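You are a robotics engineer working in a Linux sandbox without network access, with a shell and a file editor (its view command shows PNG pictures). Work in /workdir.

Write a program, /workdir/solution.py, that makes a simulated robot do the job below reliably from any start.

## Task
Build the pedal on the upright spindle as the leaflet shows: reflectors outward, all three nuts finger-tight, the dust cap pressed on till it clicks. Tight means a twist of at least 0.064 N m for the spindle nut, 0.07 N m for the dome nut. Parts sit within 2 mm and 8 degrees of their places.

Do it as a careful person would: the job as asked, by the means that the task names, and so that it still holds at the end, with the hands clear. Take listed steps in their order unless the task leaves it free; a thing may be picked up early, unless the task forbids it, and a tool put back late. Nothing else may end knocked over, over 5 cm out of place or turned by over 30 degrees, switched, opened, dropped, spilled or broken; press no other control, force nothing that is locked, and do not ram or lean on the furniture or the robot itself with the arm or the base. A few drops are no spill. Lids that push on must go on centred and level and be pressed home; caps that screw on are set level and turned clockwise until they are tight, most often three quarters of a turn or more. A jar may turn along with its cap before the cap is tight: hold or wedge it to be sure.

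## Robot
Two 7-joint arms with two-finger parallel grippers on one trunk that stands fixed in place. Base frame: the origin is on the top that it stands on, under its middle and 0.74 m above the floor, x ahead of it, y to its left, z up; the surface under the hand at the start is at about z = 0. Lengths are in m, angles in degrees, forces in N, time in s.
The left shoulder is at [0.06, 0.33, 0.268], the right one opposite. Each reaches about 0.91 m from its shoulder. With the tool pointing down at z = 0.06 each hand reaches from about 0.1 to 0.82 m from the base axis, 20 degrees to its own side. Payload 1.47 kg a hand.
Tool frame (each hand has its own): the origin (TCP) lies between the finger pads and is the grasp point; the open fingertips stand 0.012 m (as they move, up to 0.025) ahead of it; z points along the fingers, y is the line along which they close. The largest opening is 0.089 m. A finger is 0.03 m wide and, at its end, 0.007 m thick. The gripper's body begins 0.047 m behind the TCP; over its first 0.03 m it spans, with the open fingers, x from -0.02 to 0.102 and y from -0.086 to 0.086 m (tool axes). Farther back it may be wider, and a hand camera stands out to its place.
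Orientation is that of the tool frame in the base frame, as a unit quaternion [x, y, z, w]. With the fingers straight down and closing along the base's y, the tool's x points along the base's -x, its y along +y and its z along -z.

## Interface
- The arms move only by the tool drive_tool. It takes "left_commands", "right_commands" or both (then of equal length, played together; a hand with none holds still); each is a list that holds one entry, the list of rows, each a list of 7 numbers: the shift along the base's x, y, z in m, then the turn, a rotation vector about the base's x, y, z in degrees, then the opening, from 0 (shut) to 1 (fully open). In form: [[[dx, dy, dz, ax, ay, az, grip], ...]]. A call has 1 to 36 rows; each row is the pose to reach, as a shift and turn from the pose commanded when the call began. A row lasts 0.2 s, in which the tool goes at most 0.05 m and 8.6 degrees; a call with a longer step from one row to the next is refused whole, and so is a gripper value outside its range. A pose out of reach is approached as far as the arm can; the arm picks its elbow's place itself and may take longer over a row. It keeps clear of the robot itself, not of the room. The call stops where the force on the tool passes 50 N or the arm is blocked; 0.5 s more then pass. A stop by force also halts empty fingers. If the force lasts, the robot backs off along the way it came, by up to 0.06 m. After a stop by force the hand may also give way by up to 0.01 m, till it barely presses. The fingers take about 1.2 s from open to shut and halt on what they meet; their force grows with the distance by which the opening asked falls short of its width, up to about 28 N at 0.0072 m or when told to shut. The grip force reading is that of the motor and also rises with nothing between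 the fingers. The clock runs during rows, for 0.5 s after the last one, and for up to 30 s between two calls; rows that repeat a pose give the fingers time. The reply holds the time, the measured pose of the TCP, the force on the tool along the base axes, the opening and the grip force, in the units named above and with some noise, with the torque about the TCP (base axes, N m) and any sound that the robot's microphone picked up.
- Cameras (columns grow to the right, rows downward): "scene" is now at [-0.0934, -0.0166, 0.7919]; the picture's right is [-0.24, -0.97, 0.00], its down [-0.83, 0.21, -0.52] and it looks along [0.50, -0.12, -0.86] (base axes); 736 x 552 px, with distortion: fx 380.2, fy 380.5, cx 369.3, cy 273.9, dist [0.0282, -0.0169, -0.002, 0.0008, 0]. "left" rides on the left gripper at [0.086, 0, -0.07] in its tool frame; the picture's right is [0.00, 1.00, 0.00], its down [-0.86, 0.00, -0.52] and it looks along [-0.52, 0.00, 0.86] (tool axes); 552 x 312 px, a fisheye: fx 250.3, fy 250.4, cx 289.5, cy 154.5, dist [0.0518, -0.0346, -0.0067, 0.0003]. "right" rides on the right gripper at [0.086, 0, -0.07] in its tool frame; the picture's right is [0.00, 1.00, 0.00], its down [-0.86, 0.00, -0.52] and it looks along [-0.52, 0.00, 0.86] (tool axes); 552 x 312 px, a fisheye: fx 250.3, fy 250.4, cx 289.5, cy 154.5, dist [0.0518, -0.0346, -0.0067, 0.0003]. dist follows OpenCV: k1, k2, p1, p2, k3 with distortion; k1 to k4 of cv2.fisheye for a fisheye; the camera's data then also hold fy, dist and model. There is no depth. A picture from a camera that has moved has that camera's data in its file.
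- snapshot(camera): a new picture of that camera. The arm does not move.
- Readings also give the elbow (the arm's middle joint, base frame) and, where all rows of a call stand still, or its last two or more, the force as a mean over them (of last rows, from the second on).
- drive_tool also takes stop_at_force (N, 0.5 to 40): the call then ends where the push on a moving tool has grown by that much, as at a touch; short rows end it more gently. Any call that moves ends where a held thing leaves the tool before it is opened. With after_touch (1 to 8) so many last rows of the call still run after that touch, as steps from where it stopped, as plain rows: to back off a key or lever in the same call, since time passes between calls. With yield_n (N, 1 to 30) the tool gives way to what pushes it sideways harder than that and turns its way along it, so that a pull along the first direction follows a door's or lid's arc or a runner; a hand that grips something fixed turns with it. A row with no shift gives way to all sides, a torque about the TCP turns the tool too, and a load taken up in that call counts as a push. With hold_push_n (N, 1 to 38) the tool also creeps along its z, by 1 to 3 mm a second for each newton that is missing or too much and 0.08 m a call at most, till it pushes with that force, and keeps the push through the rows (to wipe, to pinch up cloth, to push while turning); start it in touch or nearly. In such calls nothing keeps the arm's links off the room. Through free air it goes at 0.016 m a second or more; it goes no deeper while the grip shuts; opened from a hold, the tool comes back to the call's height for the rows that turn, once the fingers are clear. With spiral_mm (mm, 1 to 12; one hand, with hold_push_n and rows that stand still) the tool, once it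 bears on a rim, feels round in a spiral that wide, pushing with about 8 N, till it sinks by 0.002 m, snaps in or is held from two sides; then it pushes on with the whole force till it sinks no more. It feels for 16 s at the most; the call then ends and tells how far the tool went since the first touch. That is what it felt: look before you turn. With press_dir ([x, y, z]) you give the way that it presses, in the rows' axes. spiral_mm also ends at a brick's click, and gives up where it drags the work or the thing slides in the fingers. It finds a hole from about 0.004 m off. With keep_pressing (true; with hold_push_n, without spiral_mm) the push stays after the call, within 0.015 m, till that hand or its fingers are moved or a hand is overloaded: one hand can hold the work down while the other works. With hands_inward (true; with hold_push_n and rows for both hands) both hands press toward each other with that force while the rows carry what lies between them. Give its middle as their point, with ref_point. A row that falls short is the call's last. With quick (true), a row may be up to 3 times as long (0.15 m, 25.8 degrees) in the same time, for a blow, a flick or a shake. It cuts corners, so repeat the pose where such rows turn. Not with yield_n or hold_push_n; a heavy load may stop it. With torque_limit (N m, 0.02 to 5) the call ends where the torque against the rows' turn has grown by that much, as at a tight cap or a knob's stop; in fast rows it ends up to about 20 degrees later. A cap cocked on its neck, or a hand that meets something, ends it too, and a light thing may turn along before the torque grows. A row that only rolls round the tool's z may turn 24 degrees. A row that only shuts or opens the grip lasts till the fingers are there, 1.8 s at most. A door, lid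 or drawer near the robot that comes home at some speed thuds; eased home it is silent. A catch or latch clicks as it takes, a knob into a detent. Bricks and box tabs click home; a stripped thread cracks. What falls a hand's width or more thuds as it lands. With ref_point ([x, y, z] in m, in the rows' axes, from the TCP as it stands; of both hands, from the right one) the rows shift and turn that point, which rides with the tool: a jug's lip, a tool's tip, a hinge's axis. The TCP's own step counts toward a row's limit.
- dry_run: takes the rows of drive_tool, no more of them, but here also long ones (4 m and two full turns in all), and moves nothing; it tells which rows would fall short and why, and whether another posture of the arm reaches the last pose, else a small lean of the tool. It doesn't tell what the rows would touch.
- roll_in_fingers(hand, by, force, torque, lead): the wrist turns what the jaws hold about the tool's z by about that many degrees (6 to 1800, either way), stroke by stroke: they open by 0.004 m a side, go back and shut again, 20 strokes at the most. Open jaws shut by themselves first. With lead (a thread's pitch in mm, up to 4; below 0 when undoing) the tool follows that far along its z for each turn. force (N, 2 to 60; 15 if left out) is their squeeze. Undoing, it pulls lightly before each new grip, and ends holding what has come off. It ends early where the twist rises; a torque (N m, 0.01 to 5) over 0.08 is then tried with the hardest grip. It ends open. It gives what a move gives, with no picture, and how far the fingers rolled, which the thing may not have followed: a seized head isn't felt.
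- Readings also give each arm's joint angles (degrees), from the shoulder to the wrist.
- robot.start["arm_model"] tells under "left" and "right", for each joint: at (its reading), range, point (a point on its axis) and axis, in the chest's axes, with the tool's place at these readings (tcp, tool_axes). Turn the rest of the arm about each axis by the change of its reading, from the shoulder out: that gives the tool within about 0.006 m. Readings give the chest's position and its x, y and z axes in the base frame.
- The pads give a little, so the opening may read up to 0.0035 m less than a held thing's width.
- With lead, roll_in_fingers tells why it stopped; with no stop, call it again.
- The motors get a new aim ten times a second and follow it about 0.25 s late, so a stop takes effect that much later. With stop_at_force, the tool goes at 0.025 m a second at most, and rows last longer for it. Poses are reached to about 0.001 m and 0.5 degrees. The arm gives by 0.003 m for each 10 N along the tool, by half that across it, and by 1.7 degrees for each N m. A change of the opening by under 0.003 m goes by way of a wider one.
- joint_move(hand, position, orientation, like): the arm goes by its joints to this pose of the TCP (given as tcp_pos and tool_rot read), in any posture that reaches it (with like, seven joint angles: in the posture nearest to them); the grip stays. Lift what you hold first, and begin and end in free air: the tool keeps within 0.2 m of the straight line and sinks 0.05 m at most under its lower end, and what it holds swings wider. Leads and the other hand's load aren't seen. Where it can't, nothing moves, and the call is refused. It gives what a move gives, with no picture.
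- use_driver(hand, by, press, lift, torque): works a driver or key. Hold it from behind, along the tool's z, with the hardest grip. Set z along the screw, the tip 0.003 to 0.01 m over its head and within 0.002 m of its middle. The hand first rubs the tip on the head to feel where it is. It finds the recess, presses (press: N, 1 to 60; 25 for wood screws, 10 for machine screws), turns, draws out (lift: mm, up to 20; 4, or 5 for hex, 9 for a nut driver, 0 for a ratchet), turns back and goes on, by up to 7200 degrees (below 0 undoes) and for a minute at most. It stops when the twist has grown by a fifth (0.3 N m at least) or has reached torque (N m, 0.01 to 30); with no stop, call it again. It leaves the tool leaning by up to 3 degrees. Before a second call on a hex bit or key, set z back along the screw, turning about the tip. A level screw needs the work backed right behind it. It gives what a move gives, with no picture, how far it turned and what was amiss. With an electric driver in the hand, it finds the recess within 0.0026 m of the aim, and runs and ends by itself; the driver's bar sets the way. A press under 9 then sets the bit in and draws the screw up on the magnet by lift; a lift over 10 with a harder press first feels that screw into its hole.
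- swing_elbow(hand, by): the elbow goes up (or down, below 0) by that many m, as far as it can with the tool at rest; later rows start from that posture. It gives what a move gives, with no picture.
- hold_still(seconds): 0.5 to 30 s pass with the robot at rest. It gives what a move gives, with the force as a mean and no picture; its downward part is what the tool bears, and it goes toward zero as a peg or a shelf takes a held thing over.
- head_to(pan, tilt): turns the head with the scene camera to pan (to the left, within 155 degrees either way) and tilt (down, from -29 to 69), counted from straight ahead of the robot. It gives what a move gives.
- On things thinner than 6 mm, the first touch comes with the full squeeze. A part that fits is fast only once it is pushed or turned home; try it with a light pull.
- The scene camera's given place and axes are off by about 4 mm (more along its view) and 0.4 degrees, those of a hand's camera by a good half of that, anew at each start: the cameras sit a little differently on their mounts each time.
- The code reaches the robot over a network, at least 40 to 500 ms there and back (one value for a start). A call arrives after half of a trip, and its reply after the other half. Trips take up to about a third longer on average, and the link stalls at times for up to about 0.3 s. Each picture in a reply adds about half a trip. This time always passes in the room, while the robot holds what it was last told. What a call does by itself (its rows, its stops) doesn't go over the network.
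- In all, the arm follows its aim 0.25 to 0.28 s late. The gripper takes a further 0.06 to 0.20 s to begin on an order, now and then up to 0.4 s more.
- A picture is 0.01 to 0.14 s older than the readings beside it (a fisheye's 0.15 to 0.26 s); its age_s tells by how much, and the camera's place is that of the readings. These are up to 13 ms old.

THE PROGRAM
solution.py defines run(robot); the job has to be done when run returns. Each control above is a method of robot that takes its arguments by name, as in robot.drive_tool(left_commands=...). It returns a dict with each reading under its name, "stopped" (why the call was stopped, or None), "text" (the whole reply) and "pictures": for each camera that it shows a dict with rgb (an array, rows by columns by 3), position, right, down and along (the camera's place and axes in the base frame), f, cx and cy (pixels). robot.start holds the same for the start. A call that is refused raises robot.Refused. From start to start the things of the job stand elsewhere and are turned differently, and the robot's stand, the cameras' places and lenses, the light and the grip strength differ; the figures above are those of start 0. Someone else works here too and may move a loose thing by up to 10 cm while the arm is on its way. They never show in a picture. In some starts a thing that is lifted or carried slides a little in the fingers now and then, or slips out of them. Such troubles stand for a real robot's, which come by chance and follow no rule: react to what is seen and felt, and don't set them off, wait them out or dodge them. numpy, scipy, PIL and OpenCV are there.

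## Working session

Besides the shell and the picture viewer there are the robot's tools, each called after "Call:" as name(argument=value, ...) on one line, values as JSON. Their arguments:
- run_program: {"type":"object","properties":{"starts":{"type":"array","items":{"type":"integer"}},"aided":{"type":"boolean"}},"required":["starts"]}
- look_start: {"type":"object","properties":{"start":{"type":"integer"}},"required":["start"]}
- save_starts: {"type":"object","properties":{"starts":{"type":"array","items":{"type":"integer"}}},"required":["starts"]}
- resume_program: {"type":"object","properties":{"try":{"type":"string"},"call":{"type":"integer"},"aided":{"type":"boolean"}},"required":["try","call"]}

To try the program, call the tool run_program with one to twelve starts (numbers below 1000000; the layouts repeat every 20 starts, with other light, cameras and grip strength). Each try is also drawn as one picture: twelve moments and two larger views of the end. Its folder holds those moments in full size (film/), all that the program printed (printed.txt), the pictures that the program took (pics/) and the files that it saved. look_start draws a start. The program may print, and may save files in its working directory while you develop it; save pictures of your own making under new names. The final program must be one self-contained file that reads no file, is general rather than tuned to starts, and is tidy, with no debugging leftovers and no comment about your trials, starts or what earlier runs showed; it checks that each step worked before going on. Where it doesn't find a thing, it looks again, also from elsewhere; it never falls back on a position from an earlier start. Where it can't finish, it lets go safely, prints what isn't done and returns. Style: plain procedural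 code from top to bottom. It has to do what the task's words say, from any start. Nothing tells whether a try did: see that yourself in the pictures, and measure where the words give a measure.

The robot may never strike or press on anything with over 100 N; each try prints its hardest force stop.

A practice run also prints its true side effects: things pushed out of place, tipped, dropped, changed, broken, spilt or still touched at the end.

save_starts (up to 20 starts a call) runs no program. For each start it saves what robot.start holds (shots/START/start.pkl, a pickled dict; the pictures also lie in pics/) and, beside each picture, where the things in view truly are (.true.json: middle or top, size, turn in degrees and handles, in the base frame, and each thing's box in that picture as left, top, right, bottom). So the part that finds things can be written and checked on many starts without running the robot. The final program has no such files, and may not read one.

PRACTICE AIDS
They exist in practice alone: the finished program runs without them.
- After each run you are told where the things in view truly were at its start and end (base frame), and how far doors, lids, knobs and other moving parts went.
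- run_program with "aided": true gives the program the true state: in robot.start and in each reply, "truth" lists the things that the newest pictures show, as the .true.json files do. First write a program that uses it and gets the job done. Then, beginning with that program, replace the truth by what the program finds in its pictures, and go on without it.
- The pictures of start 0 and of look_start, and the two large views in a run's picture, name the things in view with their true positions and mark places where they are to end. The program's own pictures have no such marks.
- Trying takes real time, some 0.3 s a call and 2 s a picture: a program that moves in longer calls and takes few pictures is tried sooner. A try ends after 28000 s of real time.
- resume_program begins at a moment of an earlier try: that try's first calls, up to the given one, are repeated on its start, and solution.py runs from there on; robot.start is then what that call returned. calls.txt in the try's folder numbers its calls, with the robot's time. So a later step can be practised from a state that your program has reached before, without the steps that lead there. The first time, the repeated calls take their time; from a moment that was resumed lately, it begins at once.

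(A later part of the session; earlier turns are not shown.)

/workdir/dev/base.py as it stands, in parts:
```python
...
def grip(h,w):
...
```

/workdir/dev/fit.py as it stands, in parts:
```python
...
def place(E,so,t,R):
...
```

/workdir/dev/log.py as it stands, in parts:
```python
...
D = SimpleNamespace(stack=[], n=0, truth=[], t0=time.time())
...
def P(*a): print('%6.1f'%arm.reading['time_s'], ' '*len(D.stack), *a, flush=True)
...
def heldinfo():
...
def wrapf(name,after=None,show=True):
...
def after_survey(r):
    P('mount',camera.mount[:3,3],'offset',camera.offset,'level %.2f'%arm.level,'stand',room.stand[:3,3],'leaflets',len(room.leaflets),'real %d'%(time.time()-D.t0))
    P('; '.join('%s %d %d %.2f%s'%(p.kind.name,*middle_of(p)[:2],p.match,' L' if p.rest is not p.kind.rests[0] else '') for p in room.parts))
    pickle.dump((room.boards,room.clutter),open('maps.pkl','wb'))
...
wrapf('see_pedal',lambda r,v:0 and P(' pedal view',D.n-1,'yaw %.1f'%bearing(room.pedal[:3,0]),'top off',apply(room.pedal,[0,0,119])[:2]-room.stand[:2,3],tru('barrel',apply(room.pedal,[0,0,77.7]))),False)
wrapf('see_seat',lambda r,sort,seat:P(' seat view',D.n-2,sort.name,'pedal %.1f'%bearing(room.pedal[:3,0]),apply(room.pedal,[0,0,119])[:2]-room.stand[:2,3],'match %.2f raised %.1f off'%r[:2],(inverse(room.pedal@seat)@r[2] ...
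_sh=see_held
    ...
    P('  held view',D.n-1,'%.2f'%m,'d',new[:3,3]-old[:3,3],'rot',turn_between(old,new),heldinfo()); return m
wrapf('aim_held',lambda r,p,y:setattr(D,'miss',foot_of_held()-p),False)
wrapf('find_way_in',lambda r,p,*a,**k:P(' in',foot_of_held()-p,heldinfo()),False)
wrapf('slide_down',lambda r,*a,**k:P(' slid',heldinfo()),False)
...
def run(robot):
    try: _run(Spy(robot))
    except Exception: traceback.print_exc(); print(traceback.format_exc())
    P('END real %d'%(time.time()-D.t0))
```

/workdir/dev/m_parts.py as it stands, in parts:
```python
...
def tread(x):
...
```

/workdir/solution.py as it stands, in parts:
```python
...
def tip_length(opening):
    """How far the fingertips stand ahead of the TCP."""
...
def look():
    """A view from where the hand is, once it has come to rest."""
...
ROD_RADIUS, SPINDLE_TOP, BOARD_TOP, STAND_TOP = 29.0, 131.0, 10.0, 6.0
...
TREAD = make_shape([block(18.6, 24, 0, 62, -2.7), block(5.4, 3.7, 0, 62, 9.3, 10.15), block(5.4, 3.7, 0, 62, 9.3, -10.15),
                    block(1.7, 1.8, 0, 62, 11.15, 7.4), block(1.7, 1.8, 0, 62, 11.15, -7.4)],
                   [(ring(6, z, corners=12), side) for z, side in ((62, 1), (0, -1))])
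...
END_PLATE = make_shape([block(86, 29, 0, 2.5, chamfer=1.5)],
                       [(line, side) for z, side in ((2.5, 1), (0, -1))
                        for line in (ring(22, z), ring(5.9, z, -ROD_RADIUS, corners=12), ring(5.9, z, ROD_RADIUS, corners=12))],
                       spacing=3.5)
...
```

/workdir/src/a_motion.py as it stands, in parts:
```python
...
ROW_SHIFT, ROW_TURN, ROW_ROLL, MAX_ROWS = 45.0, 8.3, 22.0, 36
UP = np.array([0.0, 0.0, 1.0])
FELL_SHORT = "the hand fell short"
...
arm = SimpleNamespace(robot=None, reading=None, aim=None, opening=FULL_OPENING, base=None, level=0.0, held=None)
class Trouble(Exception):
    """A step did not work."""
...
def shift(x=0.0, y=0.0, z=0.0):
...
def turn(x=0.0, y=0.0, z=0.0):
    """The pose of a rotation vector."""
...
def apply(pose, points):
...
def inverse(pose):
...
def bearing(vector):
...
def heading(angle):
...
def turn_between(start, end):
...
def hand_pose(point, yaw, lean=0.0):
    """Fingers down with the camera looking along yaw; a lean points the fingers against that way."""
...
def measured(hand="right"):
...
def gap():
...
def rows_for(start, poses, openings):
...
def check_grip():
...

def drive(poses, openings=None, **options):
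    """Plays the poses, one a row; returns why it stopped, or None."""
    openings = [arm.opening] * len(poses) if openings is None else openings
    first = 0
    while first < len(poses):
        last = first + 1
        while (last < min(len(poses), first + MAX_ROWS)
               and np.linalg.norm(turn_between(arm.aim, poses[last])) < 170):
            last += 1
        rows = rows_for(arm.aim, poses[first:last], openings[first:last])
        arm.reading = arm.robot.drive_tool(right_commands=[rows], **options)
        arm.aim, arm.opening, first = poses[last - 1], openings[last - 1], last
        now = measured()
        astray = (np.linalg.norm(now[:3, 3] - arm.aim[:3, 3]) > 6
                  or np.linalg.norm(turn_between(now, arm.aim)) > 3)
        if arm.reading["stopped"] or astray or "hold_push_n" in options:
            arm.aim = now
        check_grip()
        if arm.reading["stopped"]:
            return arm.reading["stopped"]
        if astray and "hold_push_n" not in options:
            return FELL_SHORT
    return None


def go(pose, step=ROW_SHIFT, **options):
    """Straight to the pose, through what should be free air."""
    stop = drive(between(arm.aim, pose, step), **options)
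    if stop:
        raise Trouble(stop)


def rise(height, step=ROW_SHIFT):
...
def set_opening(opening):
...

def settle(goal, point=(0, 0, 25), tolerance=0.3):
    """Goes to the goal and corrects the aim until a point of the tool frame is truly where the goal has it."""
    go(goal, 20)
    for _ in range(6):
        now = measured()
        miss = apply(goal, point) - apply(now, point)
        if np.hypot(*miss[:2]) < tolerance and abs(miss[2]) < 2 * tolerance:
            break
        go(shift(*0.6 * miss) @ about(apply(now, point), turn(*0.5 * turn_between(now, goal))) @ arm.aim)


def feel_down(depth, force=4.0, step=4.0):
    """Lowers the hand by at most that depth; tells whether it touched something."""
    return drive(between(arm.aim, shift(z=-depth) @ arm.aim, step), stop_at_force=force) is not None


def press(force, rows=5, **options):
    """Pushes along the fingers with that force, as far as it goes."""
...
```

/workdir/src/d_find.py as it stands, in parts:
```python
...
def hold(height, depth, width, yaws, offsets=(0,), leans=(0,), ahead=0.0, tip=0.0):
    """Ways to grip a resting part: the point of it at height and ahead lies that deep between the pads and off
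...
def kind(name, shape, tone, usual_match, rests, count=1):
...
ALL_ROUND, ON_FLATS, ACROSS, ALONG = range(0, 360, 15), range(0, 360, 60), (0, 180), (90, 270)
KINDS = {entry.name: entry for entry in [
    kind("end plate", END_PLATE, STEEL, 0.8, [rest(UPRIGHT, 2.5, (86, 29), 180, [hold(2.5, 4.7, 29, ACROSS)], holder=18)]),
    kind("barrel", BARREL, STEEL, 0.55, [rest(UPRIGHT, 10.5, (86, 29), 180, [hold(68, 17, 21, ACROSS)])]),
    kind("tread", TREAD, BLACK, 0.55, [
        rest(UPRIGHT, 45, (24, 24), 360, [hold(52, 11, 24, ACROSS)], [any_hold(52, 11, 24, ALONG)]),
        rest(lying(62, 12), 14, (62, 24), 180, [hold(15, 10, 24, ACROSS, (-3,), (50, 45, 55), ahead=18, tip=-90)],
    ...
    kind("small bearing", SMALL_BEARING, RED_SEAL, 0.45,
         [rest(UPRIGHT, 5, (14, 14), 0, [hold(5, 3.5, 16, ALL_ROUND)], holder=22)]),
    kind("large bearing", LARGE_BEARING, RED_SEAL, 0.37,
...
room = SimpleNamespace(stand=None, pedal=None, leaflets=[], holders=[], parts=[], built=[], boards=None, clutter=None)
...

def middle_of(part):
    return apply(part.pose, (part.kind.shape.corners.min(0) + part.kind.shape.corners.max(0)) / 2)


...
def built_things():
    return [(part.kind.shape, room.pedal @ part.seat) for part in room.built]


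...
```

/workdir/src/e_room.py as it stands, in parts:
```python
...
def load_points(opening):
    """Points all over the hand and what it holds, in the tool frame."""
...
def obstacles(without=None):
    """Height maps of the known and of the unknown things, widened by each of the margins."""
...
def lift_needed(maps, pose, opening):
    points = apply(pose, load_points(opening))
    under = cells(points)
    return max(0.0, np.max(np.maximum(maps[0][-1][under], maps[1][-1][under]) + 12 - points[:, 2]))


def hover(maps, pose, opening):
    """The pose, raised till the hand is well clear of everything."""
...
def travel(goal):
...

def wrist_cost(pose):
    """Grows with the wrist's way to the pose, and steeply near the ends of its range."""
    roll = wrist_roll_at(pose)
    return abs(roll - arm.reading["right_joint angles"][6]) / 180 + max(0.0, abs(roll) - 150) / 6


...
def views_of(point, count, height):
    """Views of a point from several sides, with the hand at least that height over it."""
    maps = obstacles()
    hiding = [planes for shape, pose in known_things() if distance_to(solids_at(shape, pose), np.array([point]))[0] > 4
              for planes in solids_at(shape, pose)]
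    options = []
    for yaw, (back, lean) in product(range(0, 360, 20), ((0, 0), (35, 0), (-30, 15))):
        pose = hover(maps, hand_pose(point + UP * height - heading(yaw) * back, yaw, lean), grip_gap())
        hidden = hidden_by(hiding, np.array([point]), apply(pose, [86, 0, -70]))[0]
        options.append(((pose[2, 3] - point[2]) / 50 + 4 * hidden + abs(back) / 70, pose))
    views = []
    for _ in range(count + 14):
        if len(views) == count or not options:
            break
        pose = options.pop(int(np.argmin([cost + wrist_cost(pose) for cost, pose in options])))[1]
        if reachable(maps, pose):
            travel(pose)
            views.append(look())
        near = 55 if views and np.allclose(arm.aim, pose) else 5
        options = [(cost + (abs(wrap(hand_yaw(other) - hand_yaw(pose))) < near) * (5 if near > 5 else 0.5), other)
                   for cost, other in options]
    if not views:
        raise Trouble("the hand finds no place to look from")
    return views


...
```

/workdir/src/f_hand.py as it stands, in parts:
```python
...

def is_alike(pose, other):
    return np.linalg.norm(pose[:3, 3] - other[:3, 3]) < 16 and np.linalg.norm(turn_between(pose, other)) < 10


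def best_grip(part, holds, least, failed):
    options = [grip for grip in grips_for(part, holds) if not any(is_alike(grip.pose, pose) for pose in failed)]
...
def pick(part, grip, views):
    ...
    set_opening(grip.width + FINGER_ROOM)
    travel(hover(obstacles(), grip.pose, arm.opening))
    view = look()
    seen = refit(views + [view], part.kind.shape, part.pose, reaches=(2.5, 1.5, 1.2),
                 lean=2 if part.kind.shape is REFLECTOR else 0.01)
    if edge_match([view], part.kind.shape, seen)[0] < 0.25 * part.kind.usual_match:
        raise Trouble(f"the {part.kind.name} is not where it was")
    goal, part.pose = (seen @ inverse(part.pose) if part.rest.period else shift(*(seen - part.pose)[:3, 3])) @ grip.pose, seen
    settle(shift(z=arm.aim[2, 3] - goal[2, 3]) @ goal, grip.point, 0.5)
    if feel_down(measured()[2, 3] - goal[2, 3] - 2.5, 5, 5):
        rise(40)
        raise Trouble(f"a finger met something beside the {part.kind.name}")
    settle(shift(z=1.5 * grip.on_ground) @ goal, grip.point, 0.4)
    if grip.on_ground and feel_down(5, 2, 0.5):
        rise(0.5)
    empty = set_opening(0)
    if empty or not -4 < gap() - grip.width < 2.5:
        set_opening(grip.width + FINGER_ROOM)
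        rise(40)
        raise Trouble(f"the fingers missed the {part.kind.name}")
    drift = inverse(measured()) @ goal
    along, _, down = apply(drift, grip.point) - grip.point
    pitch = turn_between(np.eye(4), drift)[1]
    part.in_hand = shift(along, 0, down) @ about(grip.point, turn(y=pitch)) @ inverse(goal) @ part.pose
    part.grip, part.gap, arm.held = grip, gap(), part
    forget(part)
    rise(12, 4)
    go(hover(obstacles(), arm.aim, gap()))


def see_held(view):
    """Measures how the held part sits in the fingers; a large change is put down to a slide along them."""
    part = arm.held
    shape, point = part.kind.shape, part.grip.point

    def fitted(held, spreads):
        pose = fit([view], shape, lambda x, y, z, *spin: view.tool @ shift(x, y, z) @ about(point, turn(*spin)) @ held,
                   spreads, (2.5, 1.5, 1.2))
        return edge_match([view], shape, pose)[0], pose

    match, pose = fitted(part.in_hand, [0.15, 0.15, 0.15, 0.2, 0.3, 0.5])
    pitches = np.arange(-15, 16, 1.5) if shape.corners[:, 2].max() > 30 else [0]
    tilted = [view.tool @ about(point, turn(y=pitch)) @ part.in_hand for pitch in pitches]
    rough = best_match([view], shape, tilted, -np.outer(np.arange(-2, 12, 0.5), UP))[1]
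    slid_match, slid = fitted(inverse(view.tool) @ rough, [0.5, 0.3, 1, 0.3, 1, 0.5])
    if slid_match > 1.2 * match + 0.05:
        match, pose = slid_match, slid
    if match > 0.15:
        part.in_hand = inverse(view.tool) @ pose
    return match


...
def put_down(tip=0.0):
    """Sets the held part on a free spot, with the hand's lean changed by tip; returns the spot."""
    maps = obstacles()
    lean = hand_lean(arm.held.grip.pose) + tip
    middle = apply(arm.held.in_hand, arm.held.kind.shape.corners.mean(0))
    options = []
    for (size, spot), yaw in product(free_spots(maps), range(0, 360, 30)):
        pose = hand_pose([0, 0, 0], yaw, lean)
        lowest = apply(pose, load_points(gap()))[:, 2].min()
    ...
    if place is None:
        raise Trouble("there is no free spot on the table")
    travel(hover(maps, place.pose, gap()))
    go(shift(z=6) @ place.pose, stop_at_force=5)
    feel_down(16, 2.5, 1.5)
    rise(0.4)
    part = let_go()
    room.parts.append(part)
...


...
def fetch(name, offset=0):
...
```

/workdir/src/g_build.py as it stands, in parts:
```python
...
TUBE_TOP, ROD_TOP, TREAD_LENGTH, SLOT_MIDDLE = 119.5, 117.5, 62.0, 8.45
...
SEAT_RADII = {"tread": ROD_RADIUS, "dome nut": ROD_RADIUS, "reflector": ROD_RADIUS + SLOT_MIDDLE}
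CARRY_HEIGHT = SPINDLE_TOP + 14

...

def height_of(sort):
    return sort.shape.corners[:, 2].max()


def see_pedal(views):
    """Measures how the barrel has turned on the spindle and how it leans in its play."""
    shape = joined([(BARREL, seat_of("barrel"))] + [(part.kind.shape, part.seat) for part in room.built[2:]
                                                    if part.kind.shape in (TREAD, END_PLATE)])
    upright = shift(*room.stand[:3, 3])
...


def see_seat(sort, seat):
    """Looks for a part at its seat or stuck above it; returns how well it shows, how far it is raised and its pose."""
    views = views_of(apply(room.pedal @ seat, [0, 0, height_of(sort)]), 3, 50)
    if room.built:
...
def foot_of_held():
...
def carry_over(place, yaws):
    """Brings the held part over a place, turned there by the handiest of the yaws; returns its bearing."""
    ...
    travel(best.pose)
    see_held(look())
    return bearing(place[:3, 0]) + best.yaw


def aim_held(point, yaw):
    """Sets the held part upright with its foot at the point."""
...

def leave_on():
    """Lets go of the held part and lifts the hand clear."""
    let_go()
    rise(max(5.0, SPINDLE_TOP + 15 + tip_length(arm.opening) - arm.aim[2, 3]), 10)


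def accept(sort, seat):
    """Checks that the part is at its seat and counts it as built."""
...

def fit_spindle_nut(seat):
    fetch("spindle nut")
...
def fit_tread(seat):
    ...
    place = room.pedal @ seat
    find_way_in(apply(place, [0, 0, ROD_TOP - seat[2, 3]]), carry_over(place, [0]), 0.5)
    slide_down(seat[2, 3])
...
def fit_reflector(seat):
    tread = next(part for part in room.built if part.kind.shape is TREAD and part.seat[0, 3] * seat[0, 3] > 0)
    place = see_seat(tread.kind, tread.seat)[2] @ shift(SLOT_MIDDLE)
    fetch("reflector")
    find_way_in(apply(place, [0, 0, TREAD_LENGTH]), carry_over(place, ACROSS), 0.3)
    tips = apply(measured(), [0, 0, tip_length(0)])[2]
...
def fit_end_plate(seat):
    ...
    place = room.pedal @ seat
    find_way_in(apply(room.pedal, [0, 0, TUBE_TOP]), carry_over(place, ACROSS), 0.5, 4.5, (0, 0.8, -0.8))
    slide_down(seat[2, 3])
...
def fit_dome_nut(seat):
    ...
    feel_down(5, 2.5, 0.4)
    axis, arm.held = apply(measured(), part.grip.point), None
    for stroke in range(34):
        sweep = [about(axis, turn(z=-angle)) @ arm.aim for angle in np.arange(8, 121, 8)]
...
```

Call:
run_program(starts=[0,1])

```text
start 0: the program ran to its end; ended at 133 s after 154 calls; force stops 0; side effects: none; picture: runs/019_start0/film.png
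truly, at the start (base frame, m): large bearing middle [0.286, 0.059, 0.025], turned -90.0 degrees; pedal barrel middle [0.42, 0.025, 0.052], turned -90.0 degrees; small bearing middle [0.286, -0.009, 0.025], turned -90.0 degrees; brass washer middle [0.346, 0.059, 0.023], turned -90.0 degrees; pedal end plate middle [0.295, -0.258, 0.019], turned -87.0 degrees; rubber tread middle [0.486, -0.225, 0.031], turned -55.0 degrees; amber reflector middle [0.35, -0.287, 0.041], turned 3.0 degrees; rubber tread middle [0.453, -0.128, 0.031], turned 159.0 degrees; amber reflector middle [0.347, -0.223, 0.041], turned 3.0 degrees; spindle nut middle [0.346, -0.009, 0.025], turned -90.0 degrees; dust cap middle [0.24, -0.089, 0.01], turned 60.0 degrees; dome nut middle [0.362, -0.359, 0.007], turned 98.0 degrees; dome nut middle [0.501, -0.139, 0.007], turned -40.0 degrees; spoke guard middle [0.451, 0.16, 0.077], turned -90.0 degrees; shiny twenty-eight-tooth sprocket middle [0.403, 0.16, 0.065], turned -90.0 degrees; shiny sixteen-tooth sprocket middle [0.354, 0.16, 0.041], turned -90.0 degrees
truly, at the end (base frame, m): large bearing middle [0.286, 0.059, 0.025], turned -90.0 degrees; pedal barrel middle [0.42, 0.025, 0.052], turned -90.0 degrees; small bearing middle [0.286, -0.009, 0.025], turned -90.0 degrees; brass washer middle [0.346, 0.059, 0.023], turned -90.0 degrees; pedal end plate middle [0.295, -0.258, 0.019], turned -87.0 degrees; rubber tread middle [0.486, -0.225, 0.031], turned -55.0 degrees; amber reflector middle [0.35, -0.287, 0.041], turned 3.0 degrees; rubber tread middle [0.453, -0.128, 0.031], turned 159.0 degrees; amber reflector middle [0.347, -0.223, 0.041], turned 3.0 degrees; spindle nut middle [0.346, -0.009, 0.025], turned -90.0 degrees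; dust cap middle [0.24, -0.089, 0.01], turned 60.0 degrees; dome nut middle [0.362, -0.359, 0.007], turned 98.0 degrees; dome nut middle [0.501, -0.139, 0.007], turned -40.0 degrees; peg board middle [0.327, -0.256, 0.012], turned -87.0 degrees; peg board middle [0.358, 0.025, 0.019], turned -90.0 degrees; leaflet middle [0.63, -0.139, 0.133], turned -92.0 degrees
9 -0.7 -0.5]
    y [ 0.5  0.5  0.5  0.5  0.5 -0.2 -0.1 -0.1 -0.1 -0.1 -0.1  0.1  0.1  0.1]
    z [0.6 0.6 0.4 0.5 0.5 0.3 0.3 0.3 0.3 0.3 0.3 0.5 0.5 0.5]
    rot rms [0.0, 0.0, 0.0]
y+0.2
    x [-0.5  0.   0.   0.   0.   0.   0.   0.   0.   0.   0.   0.   0.   0. ]
    y [-0.1  0.5  0.3  0.1 -0.1 -0.3 -0.5 -0.7  0.2 -0.  -0.2 -0.4 -0.6 -0.8]
    z [0.5 0.4 0.4 0.4 0.4 0.4 0.4 0.4 0.4 0.4 0.4 0.4 0.4 0.4]
    rot rms [0.0, 0.0, 0.0]
y-0.2
    x [ 0.   0.   0.   0.   0.   0.  -0.2  0.9  0.9  0.9 -0.6 -0.6 -0.6 -0.5]
    y [-0.6 -0.4 -0.2 -0.   0.2  0.4 -0.4 -0.3 -0.1 -0.  -0.5 -0.3 -0.1 -1. ]
    z [0.4 0.4 0.4 0.4 0.4 0.4 0.2 0.2 0.2 0.2 0.2 0.2 0.2 0.1]
    rot rms [0.0, 0.0, 0.0]
z+-3
    x [-0.9 -0.4  0.5 -0.5 -0.4 -0.4 -0.4 -0.3 -0.4  0.  -0.4  0.  -0.1  0. ]
    y [-0.9 -0.6 -0.8 -0.3 -0.4 -0.2  0.6 -0.4  0.  -0.  -0.3 -0.  -0.1 -0.7]
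    z [ 0.   0.6 -0.4  0.1  0.   0.2  0.   0.   0.5  0.7  0.7  0.7  0.6  0.4]
    rot rms [0.0, 0.03, 0.0]
z-4
    x [ 0.   0.5  0.6  0.4  0.7  0.  -0.   0.3 -0.4  0.1]
    y [-0.5 -0.7 -0.2 -1.3 -0.8 -0.9 -1.   0.3  0.5  0.5]
    z [ 0.8  0.5  0.7  0.8  0.8 -0.3 -0.5  0.6 -0.4 -0.4]
    rot rms [0.03, 0.06, 0.0]
z-0.5 force
    x [ 0.2 -1.3  0.  -0.1 -0.2 -0.2 -0.1 -0.1 -0.1 -0.1 -0.1  0.2  0.2  0.2]
    y [ 0.5  0.6 -0.6 -0.6 -0.5  0.5 -0.5 -0.4 -0.7 -0.6 -0.6 -0.4 -0.4 -0.4]
    z [ 0.4 -0.3  0.4  0.8  0.2  0.5 -0.2  0.4 -0.2  0.4  0.9  0.2  0.8  1.3]
    rot rms [0.0, 0.0, 0.0]
still
    x [0.2 0.2 0.2 0.2 0.2 0.2 0.2 0.2]
    y [-0.4 -0.4 -0.4 -0.4 -0.4 -0.4 -0.4 -0.4]
    z [1.3 1.3 1.3 1.3 1.3 1.3 1.3 1.3]
    rot rms [0.0, 0.0, 0.0]
time_s: 133.0
left_tcp_pos: [0.2515, 0.4527, 0.351]
left_tool_rot: [-0.26, 0.966, 0.0, 0.0]
left_ft_force: [-0.1, 0.7, 0.3]
left_mean force: [0.1, 0.02, 0.12]
left_wrist_torque: [0.0, 0.0, -0.01]
left_opening: 0.0889
left_gripper_force: 0.1
left_joint angles: [23.9, -60.8, -27.5, 133.5, -24.4, 103.1, -146.1]
left_elbow: [-0.1441, 0.45, 0.4507]
right_tcp_pos: [0.3482, -0.1805, 0.1843]
right_tool_rot: [-0.001, 1.0, 0.001, 0.001]
right_ft_force: [-0.4, 0.7, 0.2]
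right_mean force: [-0.1, -0.07, 0.09]
right_wrist_torque: [0.0, -0.02, -0.02]
right_opening: 0.0887
right_gripper_force: 0.0
right_joint angles: [81.9, -40.3, -49.4, 147.3, -32.6, 65.3, -125.0]
right_elbow: [0.0777, -0.4967, 0.513]
right joints allow a turn about the tool's z of: [360.0, -80.0]
chest position: [-0.0001, -0.0001, 0.2678]
chest axes: [[1.0, 0.0, 0.0], [0.0, 1.0, 0.0], [0.0, 0.0, 1.0]]
head pan, tilt: [-14.0, 58.8]

start 1: the program ran to its end; ended at 127 s after 154 calls; force stops 0; side effects: none; picture: runs/019_start1/film.png
truly, at the start (base frame, m): large bearing middle [0.328, 0.098, 0.025], turned -92.0 degrees; pedal barrel middle [0.245, -0.034, 0.042], turned 74.0 degrees; small bearing middle [0.325, 0.03, 0.025], turned -92.0 degrees; brass washer middle [0.388, 0.095, 0.023], turned -92.0 degrees; pedal end plate middle [0.379, -0.254, 0.019], turned -91.0 degrees; rubber tread middle [0.261, -0.206, 0.031], turned -145.0 degrees; amber reflector middle [0.432, -0.286, 0.041], turned -1.0 degrees; rubber tread middle [0.246, -0.15, 0.031], turned 2.0 degrees; amber reflector middle [0.433, -0.222, 0.041], turned -1.0 degrees; spindle nut middle [0.385, 0.028, 0.025], turned -92.0 degrees; dust cap middle [0.269, -0.269, 0.01], turned -115.0 degrees; dome nut middle [0.175, -0.353, 0.007], turned -26.0 degrees; dome nut middle [0.485, -0.165, 0.007], turned 5.0 degrees; spoke guard middle [0.451, 0.21, 0.077], turned -90.0 degrees; shiny twenty-eight-tooth sprocket middle [0.403, 0.21, 0.065], turned -90.0 degrees; shiny sixteen-tooth sprocket middle [0.354, 0.21, 0.041], turned -90.0 degrees
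truly, at the end (base frame, m): large bearing middle [0.328, 0.098, 0.025], turned -92.0 degrees; pedal barrel middle [0.245, -0.034, 0.042], turned 74.0 degrees; small bearing middle [0.325, 0.03, 0.025], turned -92.0 degrees; brass washer middle [0.388, 0.095, 0.023], turned -92.0 degrees; pedal end plate middle [0.379, -0.254, 0.019], turned -91.0 degrees; rubber tread middle [0.261, -0.206, 0.031], turned -145.0 degrees; amber reflector middle [0.432, -0.286, 0.041], turned -1.0 degrees; rubber tread middle [0.246, -0.15, 0.031], turned 2.0 degrees; amber reflector middle [0.433, -0.222, 0.041], turned -1.0 degrees; spindle nut middle [0.385, 0.028, 0.025], turned -92.0 degrees; dust cap middle [0.269, -0.269, 0.01], turned -115.0 degrees; dome nut middle [0.175, -0.353, 0.007], turned -26.0 degrees; dome nut middle [0.485, -0.165, 0.007], turned 5.0 degrees; peg board middle [0.411, -0.254, 0.012], turned -91.0 degrees; peg board middle [0.399, 0.061, 0.019], turned -92.0 degrees; leaflet middle [0.627, -0.08, 0.133], turned -90.0 degrees
4 -0.1 -0.1  0.1  0.   0.   0. ]
    z [-0.6 -0.6  0.1  0.   0.   0.   0.4  0.5  0.3  0.3  0.1  0.1  0.1  0.1]
    rot rms [0.0, 0.0, 0.04]
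y+0.2
    x [-0.9  0.3  0.2 -0.5  0.6  0.7 -0.6 -0.6 -0.6  0.7  0.6 -0.5 -0.5 -0.1]
    y [-0.2 -0.5 -0.7  0.3  0.  -0.2 -0.4 -0.6 -0.8 -0.1 -0.3 -0.4 -0.6  0.1]
    z [ 0.1  0.3  0.3  0.   0.   0.   0.   0.   0.  -0.1  0.   0.1  0.1  0. ]
    rot rms [0.0, 0.0, 0.04]
y-0.2
    x [-0.1 -0.1 -0.1  0.5  0.5  0.5  0.4  0.5  0.5  0.5  0.5  0.4  0.4 -0.9]
    y [ 0.3  0.5  0.7 -0.3  0.   0.2 -0.7 -0.4 -0.2  0.   0.2  0.5  0.6  0. ]
    z [ 0.   0.   0.  -0.3 -0.2 -0.3 -0.2 -0.2 -0.2 -0.2 -0.2  1.   0.9  0.9]
    rot rms [0.0, 0.0, 0.0]
z+-3
    x [-0.9 -0.7 -0.7 -0.7  0.6 -0.6 -0.1 -0.4  0.3  0.4  0.   0.3 -1.  -0.5]
    y [ 0.   0.4  0.2  0.3  0.  -0.6 -0.1 -0.4  0.5  0.   0.1 -0.1  0.3 -0.6]
    z [ 0.2  0.4  0.9 -0.9  0.2  0.   0.3 -0.3  0.   0.5  0.4 -0.8 -0.4 -0.9]
    rot rms [0.05, 0.05, 0.04]
z-4
    x [ 0.2  0.4 -0.   0.4  0.2  0.6  0.3  0.2 -0.7 -1. ]
    y [-0.5 -0.5 -0.9  0.1  0.3 -0.1 -0.9 -0.5 -0.3 -0.5]
    z [-0.1  0.2  0.2  0.   0.1  0.3 -0.7 -0.1 -0.4 -0.6]
    rot rms [0.03, 0.06, 0.0]
z-0.5 force
    x [-0.6 -0.6 -0.6  0.4  0.3 -0.7  0.5  0.7  0.7  0.3  0.4  0.4  0.3  0.4]
    y [-0.3 -0.3 -0.3 -0.8 -0.8 -0.4 -0.6  0.5  0.6 -0.6 -0.5 -0.6 -0.7 -0.7]
    z [-0.9 -0.3  0.2  0.7  1.1  0.7  0.1  0.8  0.3 -0.5  0.2 -0.4 -0.9 -0.3]
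    rot rms [0.0, 0.0, 0.03]
still
    x [0.4 0.4 0.4 0.4 0.4 0.4 0.4 0.4]
    y [-0.7 -0.6 -0.7 -0.7 -0.7 -0.7 -0.7 -0.7]
    z [-0.3 -0.3 -0.3 -0.3 -0.3 -0.3 -0.3 -0.3]
    rot rms [0.0, 0.0, 0.0]
time_s: 126.6
left_tcp_pos: [0.2485, 0.4501, 0.3522]
left_tool_rot: [-0.259, 0.966, -0.001, -0.001]
left_ft_force: [-1.0, -0.3, 0.4]
left_mean force: [-0.08, 0.05, -0.16]
left_wrist_torque: [-0.03, 0.02, 0.02]
left_opening: 0.0887
left_gripper_force: 0.1
left_joint angles: [18.5, -59.1, -25.3, 133.9, -21.8, 101.7, -149.8]
left_elbow: [-0.1467, 0.424, 0.4597]
right_tcp_pos: [0.3484, -0.1807, 0.1827]
right_tool_rot: [0.0, 1.0, 0.0, 0.0]
right_ft_force: [0.2, -0.5, -0.1]
right_mean force: [0.18, 0.09, -0.53]
right_wrist_torque: [0.02, 0.01, -0.01]
right_opening: 0.0888
right_gripper_force: 0.0
right_joint angles: [60.5, -29.8, -31.2, 148.7, -17.5, 58.7, -137.9]
right_elbow: [0.028, -0.4342, 0.5445]
right joints allow a turn about the tool's z of: [360.0, -80.0]
chest position: [0.0, 0.0001, 0.268]
chest axes: [[1.0, 0.0, 0.0], [0.0, 1.0, 0.0], [0.0, 0.0, 1.0]]
head pan, tilt: [-13.3, 59.7]
```

```bash
cd /workdir; head -32 runs/019_start0/printed.txt; head -24 runs/019_start1/printed.txt
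```

```text
still
    x [1.6 1.6 1.6 1.6 1.6 1.6 1.6 1.6 1.6 1.6 1.6 1.6 1.6 1.6]
    y [0.9 1.  0.9 0.9 0.9 1.  1.  1.  0.9 0.9 0.9 1.  0.9 0.9]
    z [0.5 0.5 0.5 0.5 0.5 0.5 0.5 0.5 0.5 0.5 0.5 0.5 0.5 0.5]
    rot rms [0.0, 0.0, 0.0]
hold_still [[1.6 1.6 1.6 1.6 1.6 1.6 1.6 1.6]
 [0.9 0.9 1.  0.9 0.9 1.  0.9 1. ]
 [0.5 0.5 0.5 0.5 0.5 0.5 0.5 0.5]]
z-0.5
    x [ 1.6  1.5  0.4  0.5  0.4  0.5  0.4 -0.6 -0.5 -0.4 -0.5 -0.5 -0.4  0.4]
    y [ 1.  -0.1  0.2  0.3  0.3  0.1  0.1  0.4  0.4  0.5  0.3  0.3  0.5 -0.1]
    z [ 1.   0.4  0.  -0.4  0.2 -0.3  0.2  0.6  1.1  0.5 -0.1  0.4 -0.3  0.2]
    rot rms [0.0, 0.0, 0.0]
z+0.5
    x [ 0.3  0.4  0.4  0.5  0.5  0.5 -0.6 -0.6 -0.6 -0.7 -0.3 -0.2  0.8  0.7]
    y [-0.1  0.2  0.2  0.1  0.1  0.2  0.5  0.4  0.3  0.4  0.1  0.2 -0.   0.1]
    z [-0.3  0.2 -0.4  0.3 -0.3  0.4 -0.2  0.1 -0.4  0.2  0.   0.5 -0.2  0.5]
    rot rms [0.0, 0.03, 0.0]
x+0.2
    x [ 0.5  0.3  0.1 -0.1 -0.3 -0.2 -0.4  0.2  0.  -0.2 -0.4 -0.9  0.2  0. ]
    y [ 0.1  0.1  0.1  0.1  0.1  0.8  0.7  0.4  0.4  0.4  0.4 -0.4  0.5  0.5]
    z [0.5 0.5 0.5 0.5 0.5 0.5 0.5 0.7 0.7 0.7 0.7 0.6 0.6 0.6]
    rot rms [0.0, 0.0, 0.0]
x-0.2
    x [ 0.2  0.4 -0.2  0.   0.2 -1.  -0.8 -0.6 -0.4 -0.2  0.  -0.9 -0.7 -0.5]
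    y [ 0.5  0.5  0.5  0.5  0.5 -0.2 -0.1 -0.1 -0.1 -0.1 -0.1  0.1  0.1  0.1]
    z [0.6 0.6 0.4 0.5 0.5 0.3 0.3 0.3 0.3 0.3 0.3 0.5 0.5 0.5]
    rot rms [0.0, 0.0, 0.0]
y+0.2
    x [-0.5  0.   0.   0.   0.   0.   0.   0.   0.   0.   0.   0.   0.   0. ]
    y [-0.1  0.5  0.3  0.1 -0.1 -0.3 -0.5 -0.7  0.2 -0.  -0.2 -0.4 -0.6 -0.8]
    z [0.5 0.4 0.4 0.4 0.4 0.4 0.4 0.4 0.4 0.4 0.4 0.4 0.4 0.4]
still
    x [-0.8 -0.7 -0.7 -0.7 -0.7 -0.7 -0.7 -0.7 -0.7 -0.7 -0.7 -0.7 -0.7 -0.7]
    y [-0.8 -0.8 -0.8 -0.8 -0.8 -0.8 -0.8 -0.8 -0.8 -0.8 -0.8 -0.8 -0.8 -0.8]
    z [-0.5 -0.4 -0.4 -0.4 -0.4 -0.4 -0.4 -0.4 -0.4 -0.4 -0.4 -0.4 -0.4 -0.4]
    rot rms [0.0, 0.0, 0.0]
hold_still [[-0.7 -0.7 -0.7 -0.7 -0.7 -0.7 -0.7 -0.7]
 [-0.8 -0.8 -0.8 -0.8 -0.8 -0.8 -0.8 -0.8]
 [-0.4 -0.4 -0.4 -0.4 -0.4 -0.4 -0.4 -0.4]]
z-0.5
    x [-0.5 -0.5 -0.4 -0.4 -0.4 -0.4 -0.5 -0.6 -0.7 -0.3 -0.3 -0.3 -0.3 -0.3]
    y [ 0.1  0.1 -0.3 -0.2 -0.2 -0.2 -0.1 -0.1 -0.1  0.1  0.1  0.1  0.1  0.1]
    z [-0.9 -0.2 -1.1 -0.5  0.   0.5 -0.1 -0.4  0.1 -0.6  0.   0.5  1.   0.5]
    rot rms [0.0, 0.0, 0.0]
z+0.5
    x [-0.3 -0.7 -0.6 -0.7 -0.6 -0.6 -0.6 -0.6 -0.7 -0.7 -0.1 -0.3 -0.1 -0.2]
    y [ 0.1 -0.1 -0.1 -0.1  0.   0.   0.1  0.1  0.   0.   0.3  0.3  0.4  0.4]
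    z [ 0.1  0.7  0.1 -0.4 -0.1 -0.6  0.1 -0.5 -0.1 -0.7  0.1 -0.5  0.  -0.7]
    rot rms [0.0, 0.0, 0.0]
x+0.2
    x [-0.4 -0.6  0.2 -0.1 -0.3 -0.5  0.4  0.1 -0.1 -0.3 -0.5 -0.8 -0.9 -1.1]
    y [ 0.4  0.4  0.   0.1  0.   0.   0.   0.   0.   0.   0.  -0.3 -0.3 -0.3]
    z [-0.6 -0.6 -0.6 -0.6 -0.6 -0.6  0.7  0.4  0.5  0.5  0.5 -0.9 -0.7 -0.8]
    rot rms [0.0, 0.0, 0.0]
x-0.2
```

```bash
cd /workdir; python3 - <<'E'
p='src/a_motion.py'; s=open(p).read()
a=s.index('def drive(poses'); b=s.index('def go(pose')
s=s[:a]+'''def nearest_on(path, pose):
    """The pose, moved onto the nearest point of a path of poses."""
    points = np.array([step[:3, 3] for step in path])
    ways = np.diff(points, axis=0)
    parts = (((pose[:3, 3] - points[:-1]) * ways).sum(1) / ((ways ** 2).sum(1) + 1e-9)).clip(0, 1)
    misses = points[:-1] + ways * parts[:, None] - pose[:3, 3]
    miss = min(misses, key=np.linalg.norm)
    return shift(*miss) @ pose if np.linalg.norm(miss) < 2.5 else pose


def drive(poses, openings=None, **options):
    """Plays the poses, one a row; returns why it stopped, or None."""
    openings = [arm.opening] * len(poses) if openings is None else openings
    first = 0
    while first < len(poses):
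        last = first + 1
        while (last < min(len(poses), first + MAX_ROWS)
               and np.linalg.norm(turn_between(arm.aim, poses[last])) < 170):
            last += 1
        path = [arm.aim] + poses[first:last]
        rows = rows_for(arm.aim, path[1:], openings[first:last])
        arm.reading = arm.robot.drive_tool(right_commands=[rows], **options)
        arm.aim, arm.opening, first = path[-1], openings[last - 1], last
        now, stop = measured(), arm.reading["stopped"]
        miss = now[:3, 3] - arm.aim[:3, 3]
        if "hold_push_n" in options:
            arm.aim = shift(*now[:3, 2] * (miss @ now[:3, 2])) @ arm.aim if not stop else now
        elif stop:
            arm.aim = nearest_on(path, now)
        elif np.linalg.norm(miss) > 6 or np.linalg.norm(turn_between(now, arm.aim)) > 3:
            arm.aim, stop = now, FELL_SHORT
        elif not options and np.linalg.norm((path[-1] - path[0])[:3, 3]) > 5:
            # The joints move in small steps, so one reading tells only a little about where the aim truly is.
            arm.aim = shift(*0.2 * miss) @ turn(*0.3 * turn_between(arm.aim, now)) @ arm.aim
        check_grip()
        if stop:
            return stop
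    return None


'''+s[b:]
a=s.index('def settle('); b=s.index('def feel_down')
s=s[:a]+'''def settle(goal, point, tolerance):
    """Goes to the goal and nudges the aim until a point of the tool frame is truly over or under its place there."""
    go(goal, 20)
    for _ in range(12):
        miss = (apply(goal, point) - apply(measured(), point)) * [1, 1, 0]
        if np.linalg.norm(miss) < tolerance:
            break
        go(shift(*0.7 * miss) @ arm.aim)


'''+s[b:]
open(p,'w').write(s)

p='src/e_room.py'; s=open(p).read()
s=s.replace('''maps[1][-1][under]) + 12 - points[:, 2]))''','''maps[1][-1][under]) + (20 if arm.held else 12) - points[:, 2]))''')
s=s.replace('''if views and np.allclose(arm.aim, pose) else 5''','''if views and is_alike(views[-1].tool, pose) else 5''')
s=s.replace('''def wrist_cost(pose):''','''def is_alike(pose, other):
    return np.linalg.norm(pose[:3, 3] - other[:3, 3]) < 16 and np.linalg.norm(turn_between(pose, other)) < 10


def wrist_cost(pose):''')
open(p,'w').write(s)

p='src/f_hand.py'; s=open(p).read()
s=s.replace('''def is_alike(pose, other):
    return np.linalg.norm(pose[:3, 3] - other[:3, 3]) < 16 and np.linalg.norm(turn_between(pose, other)) < 10


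''','')
s=s.replace('''    settle(shift(z=arm.aim[2, 3] - goal[2, 3]) @ goal, grip.point, 0.5)
    if feel_down(measured()[2, 3] - goal[2, 3] - 2.5, 5, 5):''','''    go(shift(z=arm.aim[2, 3] - goal[2, 3]) @ goal)
    if feel_down(arm.aim[2, 3] - goal[2, 3] - 2.5, 5, 5):''')
s=s.replace("settle(shift(z=1.5 * grip.on_ground) @ goal, grip.point, 0.4)","settle(shift(z=1.5 * grip.on_ground) @ goal, grip.point, 0.6)")
s=s.replace('''    rise(12, 4)
    go(hover(obstacles(), arm.aim, gap()))
''','''    rise(12, 4)
    go(hover(obstacles(), arm.aim, gap()))
    see_held(look())
''')
s=s.replace("np.arange(-2, 12, 0.5), UP)","np.arange(-2, min(22, height_of(part.kind) + 1), 0.5), UP)")
s=s.replace("shape.corners[:, 2].max() > 30 else [0]","height_of(part.kind) > 30 else [0]")
s=s.replace('''    go(shift(z=6) @ place.pose, stop_at_force=5)
    feel_down(16, 2.5, 1.5)
    rise(0.4)
''','''    see_held(look())
    lowest = apply(arm.aim, load_points(gap()))[:, 2].min()
    if not feel_down(lowest - 4, 4, 3):
        feel_down(10, 2.5, 0.6)
''')
s=s.replace("travel(hover(maps, place.pose, gap()))","travel(hover(maps, place.pose, gap()))")
open(p,'w').write(s)

p='src/d_find.py'; s=open(p).read()
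s=s.replace('''def middle_of(part):''','''def height_of(sort):
    return sort.shape.corners[:, 2].max()


def middle_of(part):''')
s=s.replace("[hold(5, 3.5, 16, ALL_ROUND)]","[hold(5, 3.1, 16, ALL_ROUND)]")
open(p,'w').write(s)

p='src/g_build.py'; s=open(p).read()
s=s.replace('''def height_of(sort):
    return sort.shape.corners[:, 2].max()


''','')
s=s.replace('''room.built[2:]
                                                    if part.kind.shape in (TREAD, END_PLATE)])''','''room.built
                                                    if part.kind.name in ("tread", "end plate")])''')
s=s.replace("CARRY_HEIGHT = SPINDLE_TOP + 14","CARRY_HEIGHT = SPINDLE_TOP + 22")
a=s.index('def aim_held'); b=s.index('def leave_on')
s=s[:a]+'''def holding_at(point, yaw):
    """The hand's pose that has the held part upright with its foot at the point."""
    return shift(*point) @ turn(z=yaw) @ inverse(arm.held.in_hand)


def come_over(entry, yaw):
    go(holding_at(entry + 8 * UP, yaw), 10)
    see_held(look())
    go(holding_at(entry + 2 * UP, yaw), 4)


def find_way_in(entry, yaw, depth=3.0, twists=(0,), tries=40):
    """Sets the held part's foot lightly on spots ever farther round the entry, till it sinks in by that depth."""
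    for attempt in range(tries):
        aside = heading(137.5 * attempt) * 0.22 * np.sqrt(attempt)
        go(holding_at(entry + aside + 1.6 * UP, yaw + twists[attempt % len(twists)]))
        feel_down(depth + 3, 2, 0.4)
        if foot_of_held()[2] < entry[2] - depth:
            return True
        rise(1.2)
        if attempt % 8 == 7:
            see_held(look())
    return False


def side_force():
    drive([arm.aim] * 3)
    return np.array(arm.reading["right_mean force"]) * [1, 1, 0]


def slide_down(end):
    """Lowers the held part till its foot is at end or it sticks, and gives way to the side where it binds."""
    for _ in range(6):
        left = foot_of_held()[2] - end
        if left < 1:
            return
        if feel_down(left - 4, 5, 3) if left > 7 else feel_down(left, 4, 0.6):
            if foot_of_held()[2] < end + 3:
                return
            go(shift(*0.15 * side_force() + UP) @ arm.aim)


def enter(entry, yaw, **options):
    come_over(entry, yaw)
    if not find_way_in(entry, yaw, **options):
        raise Trouble(f"the {arm.held.kind.name} finds no way on")


'''+s[b:]
a=s.index('def accept'); b=s.index('def fit_spindle_nut')
s=s[:a]+'''def push_down(sort, seat):
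    """Presses on a part that is stuck above its seat, with the fingertips on both sides of what it slides on."""
    opening, outward, force = PUSHES[sort.name]
    top = apply(room.pedal @ seat, [outward, 0, height_of(sort)])
    yaws = bearing(room.pedal[:3, 0]) + np.array(ALONG if sort.name == "reflector" else ACROSS)
    set_opening(opening)
    travel(min((hover(obstacles(), hand_pose(top + UP * (SPINDLE_TOP + 70 - top[2]), yaw), opening) for yaw in yaws), key=wrist_cost))
    feel_down(arm.aim[2, 3] - tip_length(opening) - top[2], 3, 1.5)
    press(force, 10)
    rise(SPINDLE_TOP + 40 - arm.aim[2, 3] + tip_length(opening), 10)


def accept(sort, seat):
    """Checks that the part is at its seat, pushes it there if need be, and counts it as built."""
    for _ in range(3):
        match, raised, pose = see_seat(sort, seat)
        if raised < 1.2 or sort.name not in PUSHES:
            break
        push_down(sort, seat)
    room.built.append(SimpleNamespace(kind=sort, seat=seat, pose=pose))


def thread_on_spindle(name, yaws):
    """Fetches a part and brings it onto the spindle's tip; returns its bearing."""
    fetch(name)
    yaw = carry_over(room.stand @ turn(z=90), yaws)
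    enter(room.stand[:3, 3] + UP * SPINDLE_TOP, yaw)
    go(holding_at([*room.stand[:2, 3], foot_of_held()[2]], yaw))
    return yaw


# ---------------------------------------------------------------- the steps

def fit_large_bearing(seat):
    thread_on_spindle("large bearing", ALL_ROUND)
    slide_down(68)
    leave_on()


def fit_barrel(seat):
    yaw = thread_on_spindle("barrel", ACROSS)
    slide_down(seat[2, 3])
    settle(holding_at([*room.stand[:2, 3], foot_of_held()[2] + 0.3], yaw), apply(arm.held.in_hand, [0, 0, 70]), 0.3)
    room.pedal = shift(*room.stand[:3, 3]) @ turn(z=yaw)
    leave_on()


def fit_small_bearing(seat):
    yaw = thread_on_spindle("small bearing", ALL_ROUND)
    slide_down(TUBE_TOP + 2)
    find_way_in((apply(room.pedal, UP * TUBE_TOP) + apply(room.stand, UP * TUBE_TOP)) / 2, yaw, 0.8, tries=6)
    leave_on()


def fit_washer(seat):
    thread_on_spindle("washer", ALL_ROUND)
    slide_down(124)
    leave_on()


'''+s[b:]
s=s.replace("find_way_in(apply(place, [0, 0, ROD_TOP - seat[2, 3]]), carry_over(place, [0]), 0.5)","enter(apply(place, [0, 0, ROD_TOP - seat[2, 3]]), carry_over(place, [0]))")
s=s.replace("find_way_in(apply(place, [0, 0, TREAD_LENGTH]), carry_over(place, ACROSS), 0.3)","enter(apply(place, [0, 0, TREAD_LENGTH]), carry_over(place, ACROSS))")
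s=s.replace("find_way_in(apply(room.pedal, [0, 0, TUBE_TOP]), carry_over(place, ACROSS), 0.5, 4.5, (0, 0.8, -0.8))","enter(apply(room.pedal, [0, 0, TUBE_TOP]), carry_over(place, ACROSS), depth=4.5, twists=(0, 0.8, -0.8))")
s=s.replace('''CARRY_HEIGHT = SPINDLE_TOP + 22
''','''CARRY_HEIGHT = SPINDLE_TOP + 22
# For pushing a part down: the fingers' opening, how far outward of the part's middle they press, and the force.
PUSHES = {"small bearing": (10.5, 0, 10), "washer": (10.5, 0, 5), "tread": (8, 0, 10), "reflector": (0, 3.5, 8),
          "end plate": (23, 0, 10), "dust cap": (0, 0, 33)}
''')
s=s.replace("def see_seat(sort, seat):","def see_seat(sort, seat, count=2):").replace("[0, 0, height_of(sort)]), 3, 50)","[0, 0, height_of(sort)]), count, 50)")
s=s.replace("see_seat(tread.kind, tread.seat)[2]","see_seat(tread.kind, tread.seat, 3)[2]")
s=s.replace("    axis, arm.held = apply(measured(), part.grip.point), None\n","    axis, arm.held = np.array([*apply(place, UP * 6)[:2], foot_of_held()[2] + 6]), None\n")
s=s.replace('''    leave_on()
    set_opening(0)
    feel_down(25, 3, 1)
    press(30, 10)
    rise(20)
    set_opening(40)
''','''    leave_on()
    push_down(KINDS["dust cap"], seat)
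''')
open(p,'w').write(s)

p='dev/log.py'; s=open(p).read()
s=s.replace("wrapf('see_seat',lambda r,sort,seat:","wrapf('see_seat',lambda r,sort,seat,*a:")
s=s.replace("wrapf('aim_held',lambda r,p,y:setattr(D,'miss',foot_of_held()-p),False)\n","")
s=s.replace("P(' in',foot_of_held()-p,heldinfo())","P(' in',r,foot_of_held()-p,heldinfo())")
s=s.replace("'real %d'%(time.time()-D.t0))\n    P(","'real %d cpu %d'%(time.time()-D.t0,time.process_time()))\n    P(")
s=s.replace("P('END real %d'%(time.time()-D.t0))","P('END real %d cpu %d'%(time.time()-D.t0,time.process_time()))")
s=s.replace("except Exception: traceback.print_exc(); print(traceback.format_exc())","except Exception: print(traceback.format_exc()[-700:])")
s=s.replace("""    P('END real""","""    open('log.txt','w').write('')
    P('END real""").replace("    open('log.txt','w').write('')\n","")
open(p,'w').write(s)
E
dev/mk.sh dev/log.py; python3 -m pyflakes solution.py 2>&1 | head; cat dev/t15.py
```

```text
1714 solution.py
python3.13: No module named pyflakes
exec(open('/workdir/dev/lib.py').read())
np.set_printoptions(linewidth=200,suppress=True)
N={'end plate':'pedal end plate','barrel':'pedal barrel','tread':'rubber tread','reflector':'amber reflector','washer':'brass washer'}
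for s in map(int,sys.argv[1:]):
    V,T=dataset(s); camera.mount,room.stand,room.leaflets=pickle.load(open(f'/workdir/data/cal{s}.pkl','rb')); room.pedal=room.stand
    for v in V: develop(v)
    room.parts=[]; room.holders=[]; t0=time.time()
    find_parts(V,SEARCH_LOW,SEARCH_HIGH,KINDS.values()); t1=time.time()
    line=''
    for p in room.parts:
        m=middle_of(p); t=min([t for t in T if t['name']==N.get(p.kind.name,p.kind.name)],key=lambda t:np.linalg.norm(m-np.array(t['centre'])*1000))
        d=np.linalg.norm(m-np.array(t['centre'])*1000); ly=p.rest is not p.kind.rests[0]
        dy=wrap(bearing(p.pose[:3,0])-t['yaw'],p.rest.period) if p.rest.period and not ly else 0
        line+=' %s %.1f%s%s%s'%(p.kind.name[:3],p.match,' d%d'%d if d>3 else '',' L' if ly else '',' y%d'%dy if abs(dy)>5 else '')
    room.boards, room.clutter = map_boards(V), map_clutter(V)
    pickle.dump((room.boards,room.clutter,[(p.kind.name,int(p.rest is not p.kind.rests[0]),p.pose) for p in room.parts]),open(f'/workdir/data/room{s}.pkl','wb'))
    print(s,len(room.parts),line,round(t1-t0),round(time.time()-t1),flush=True)
```

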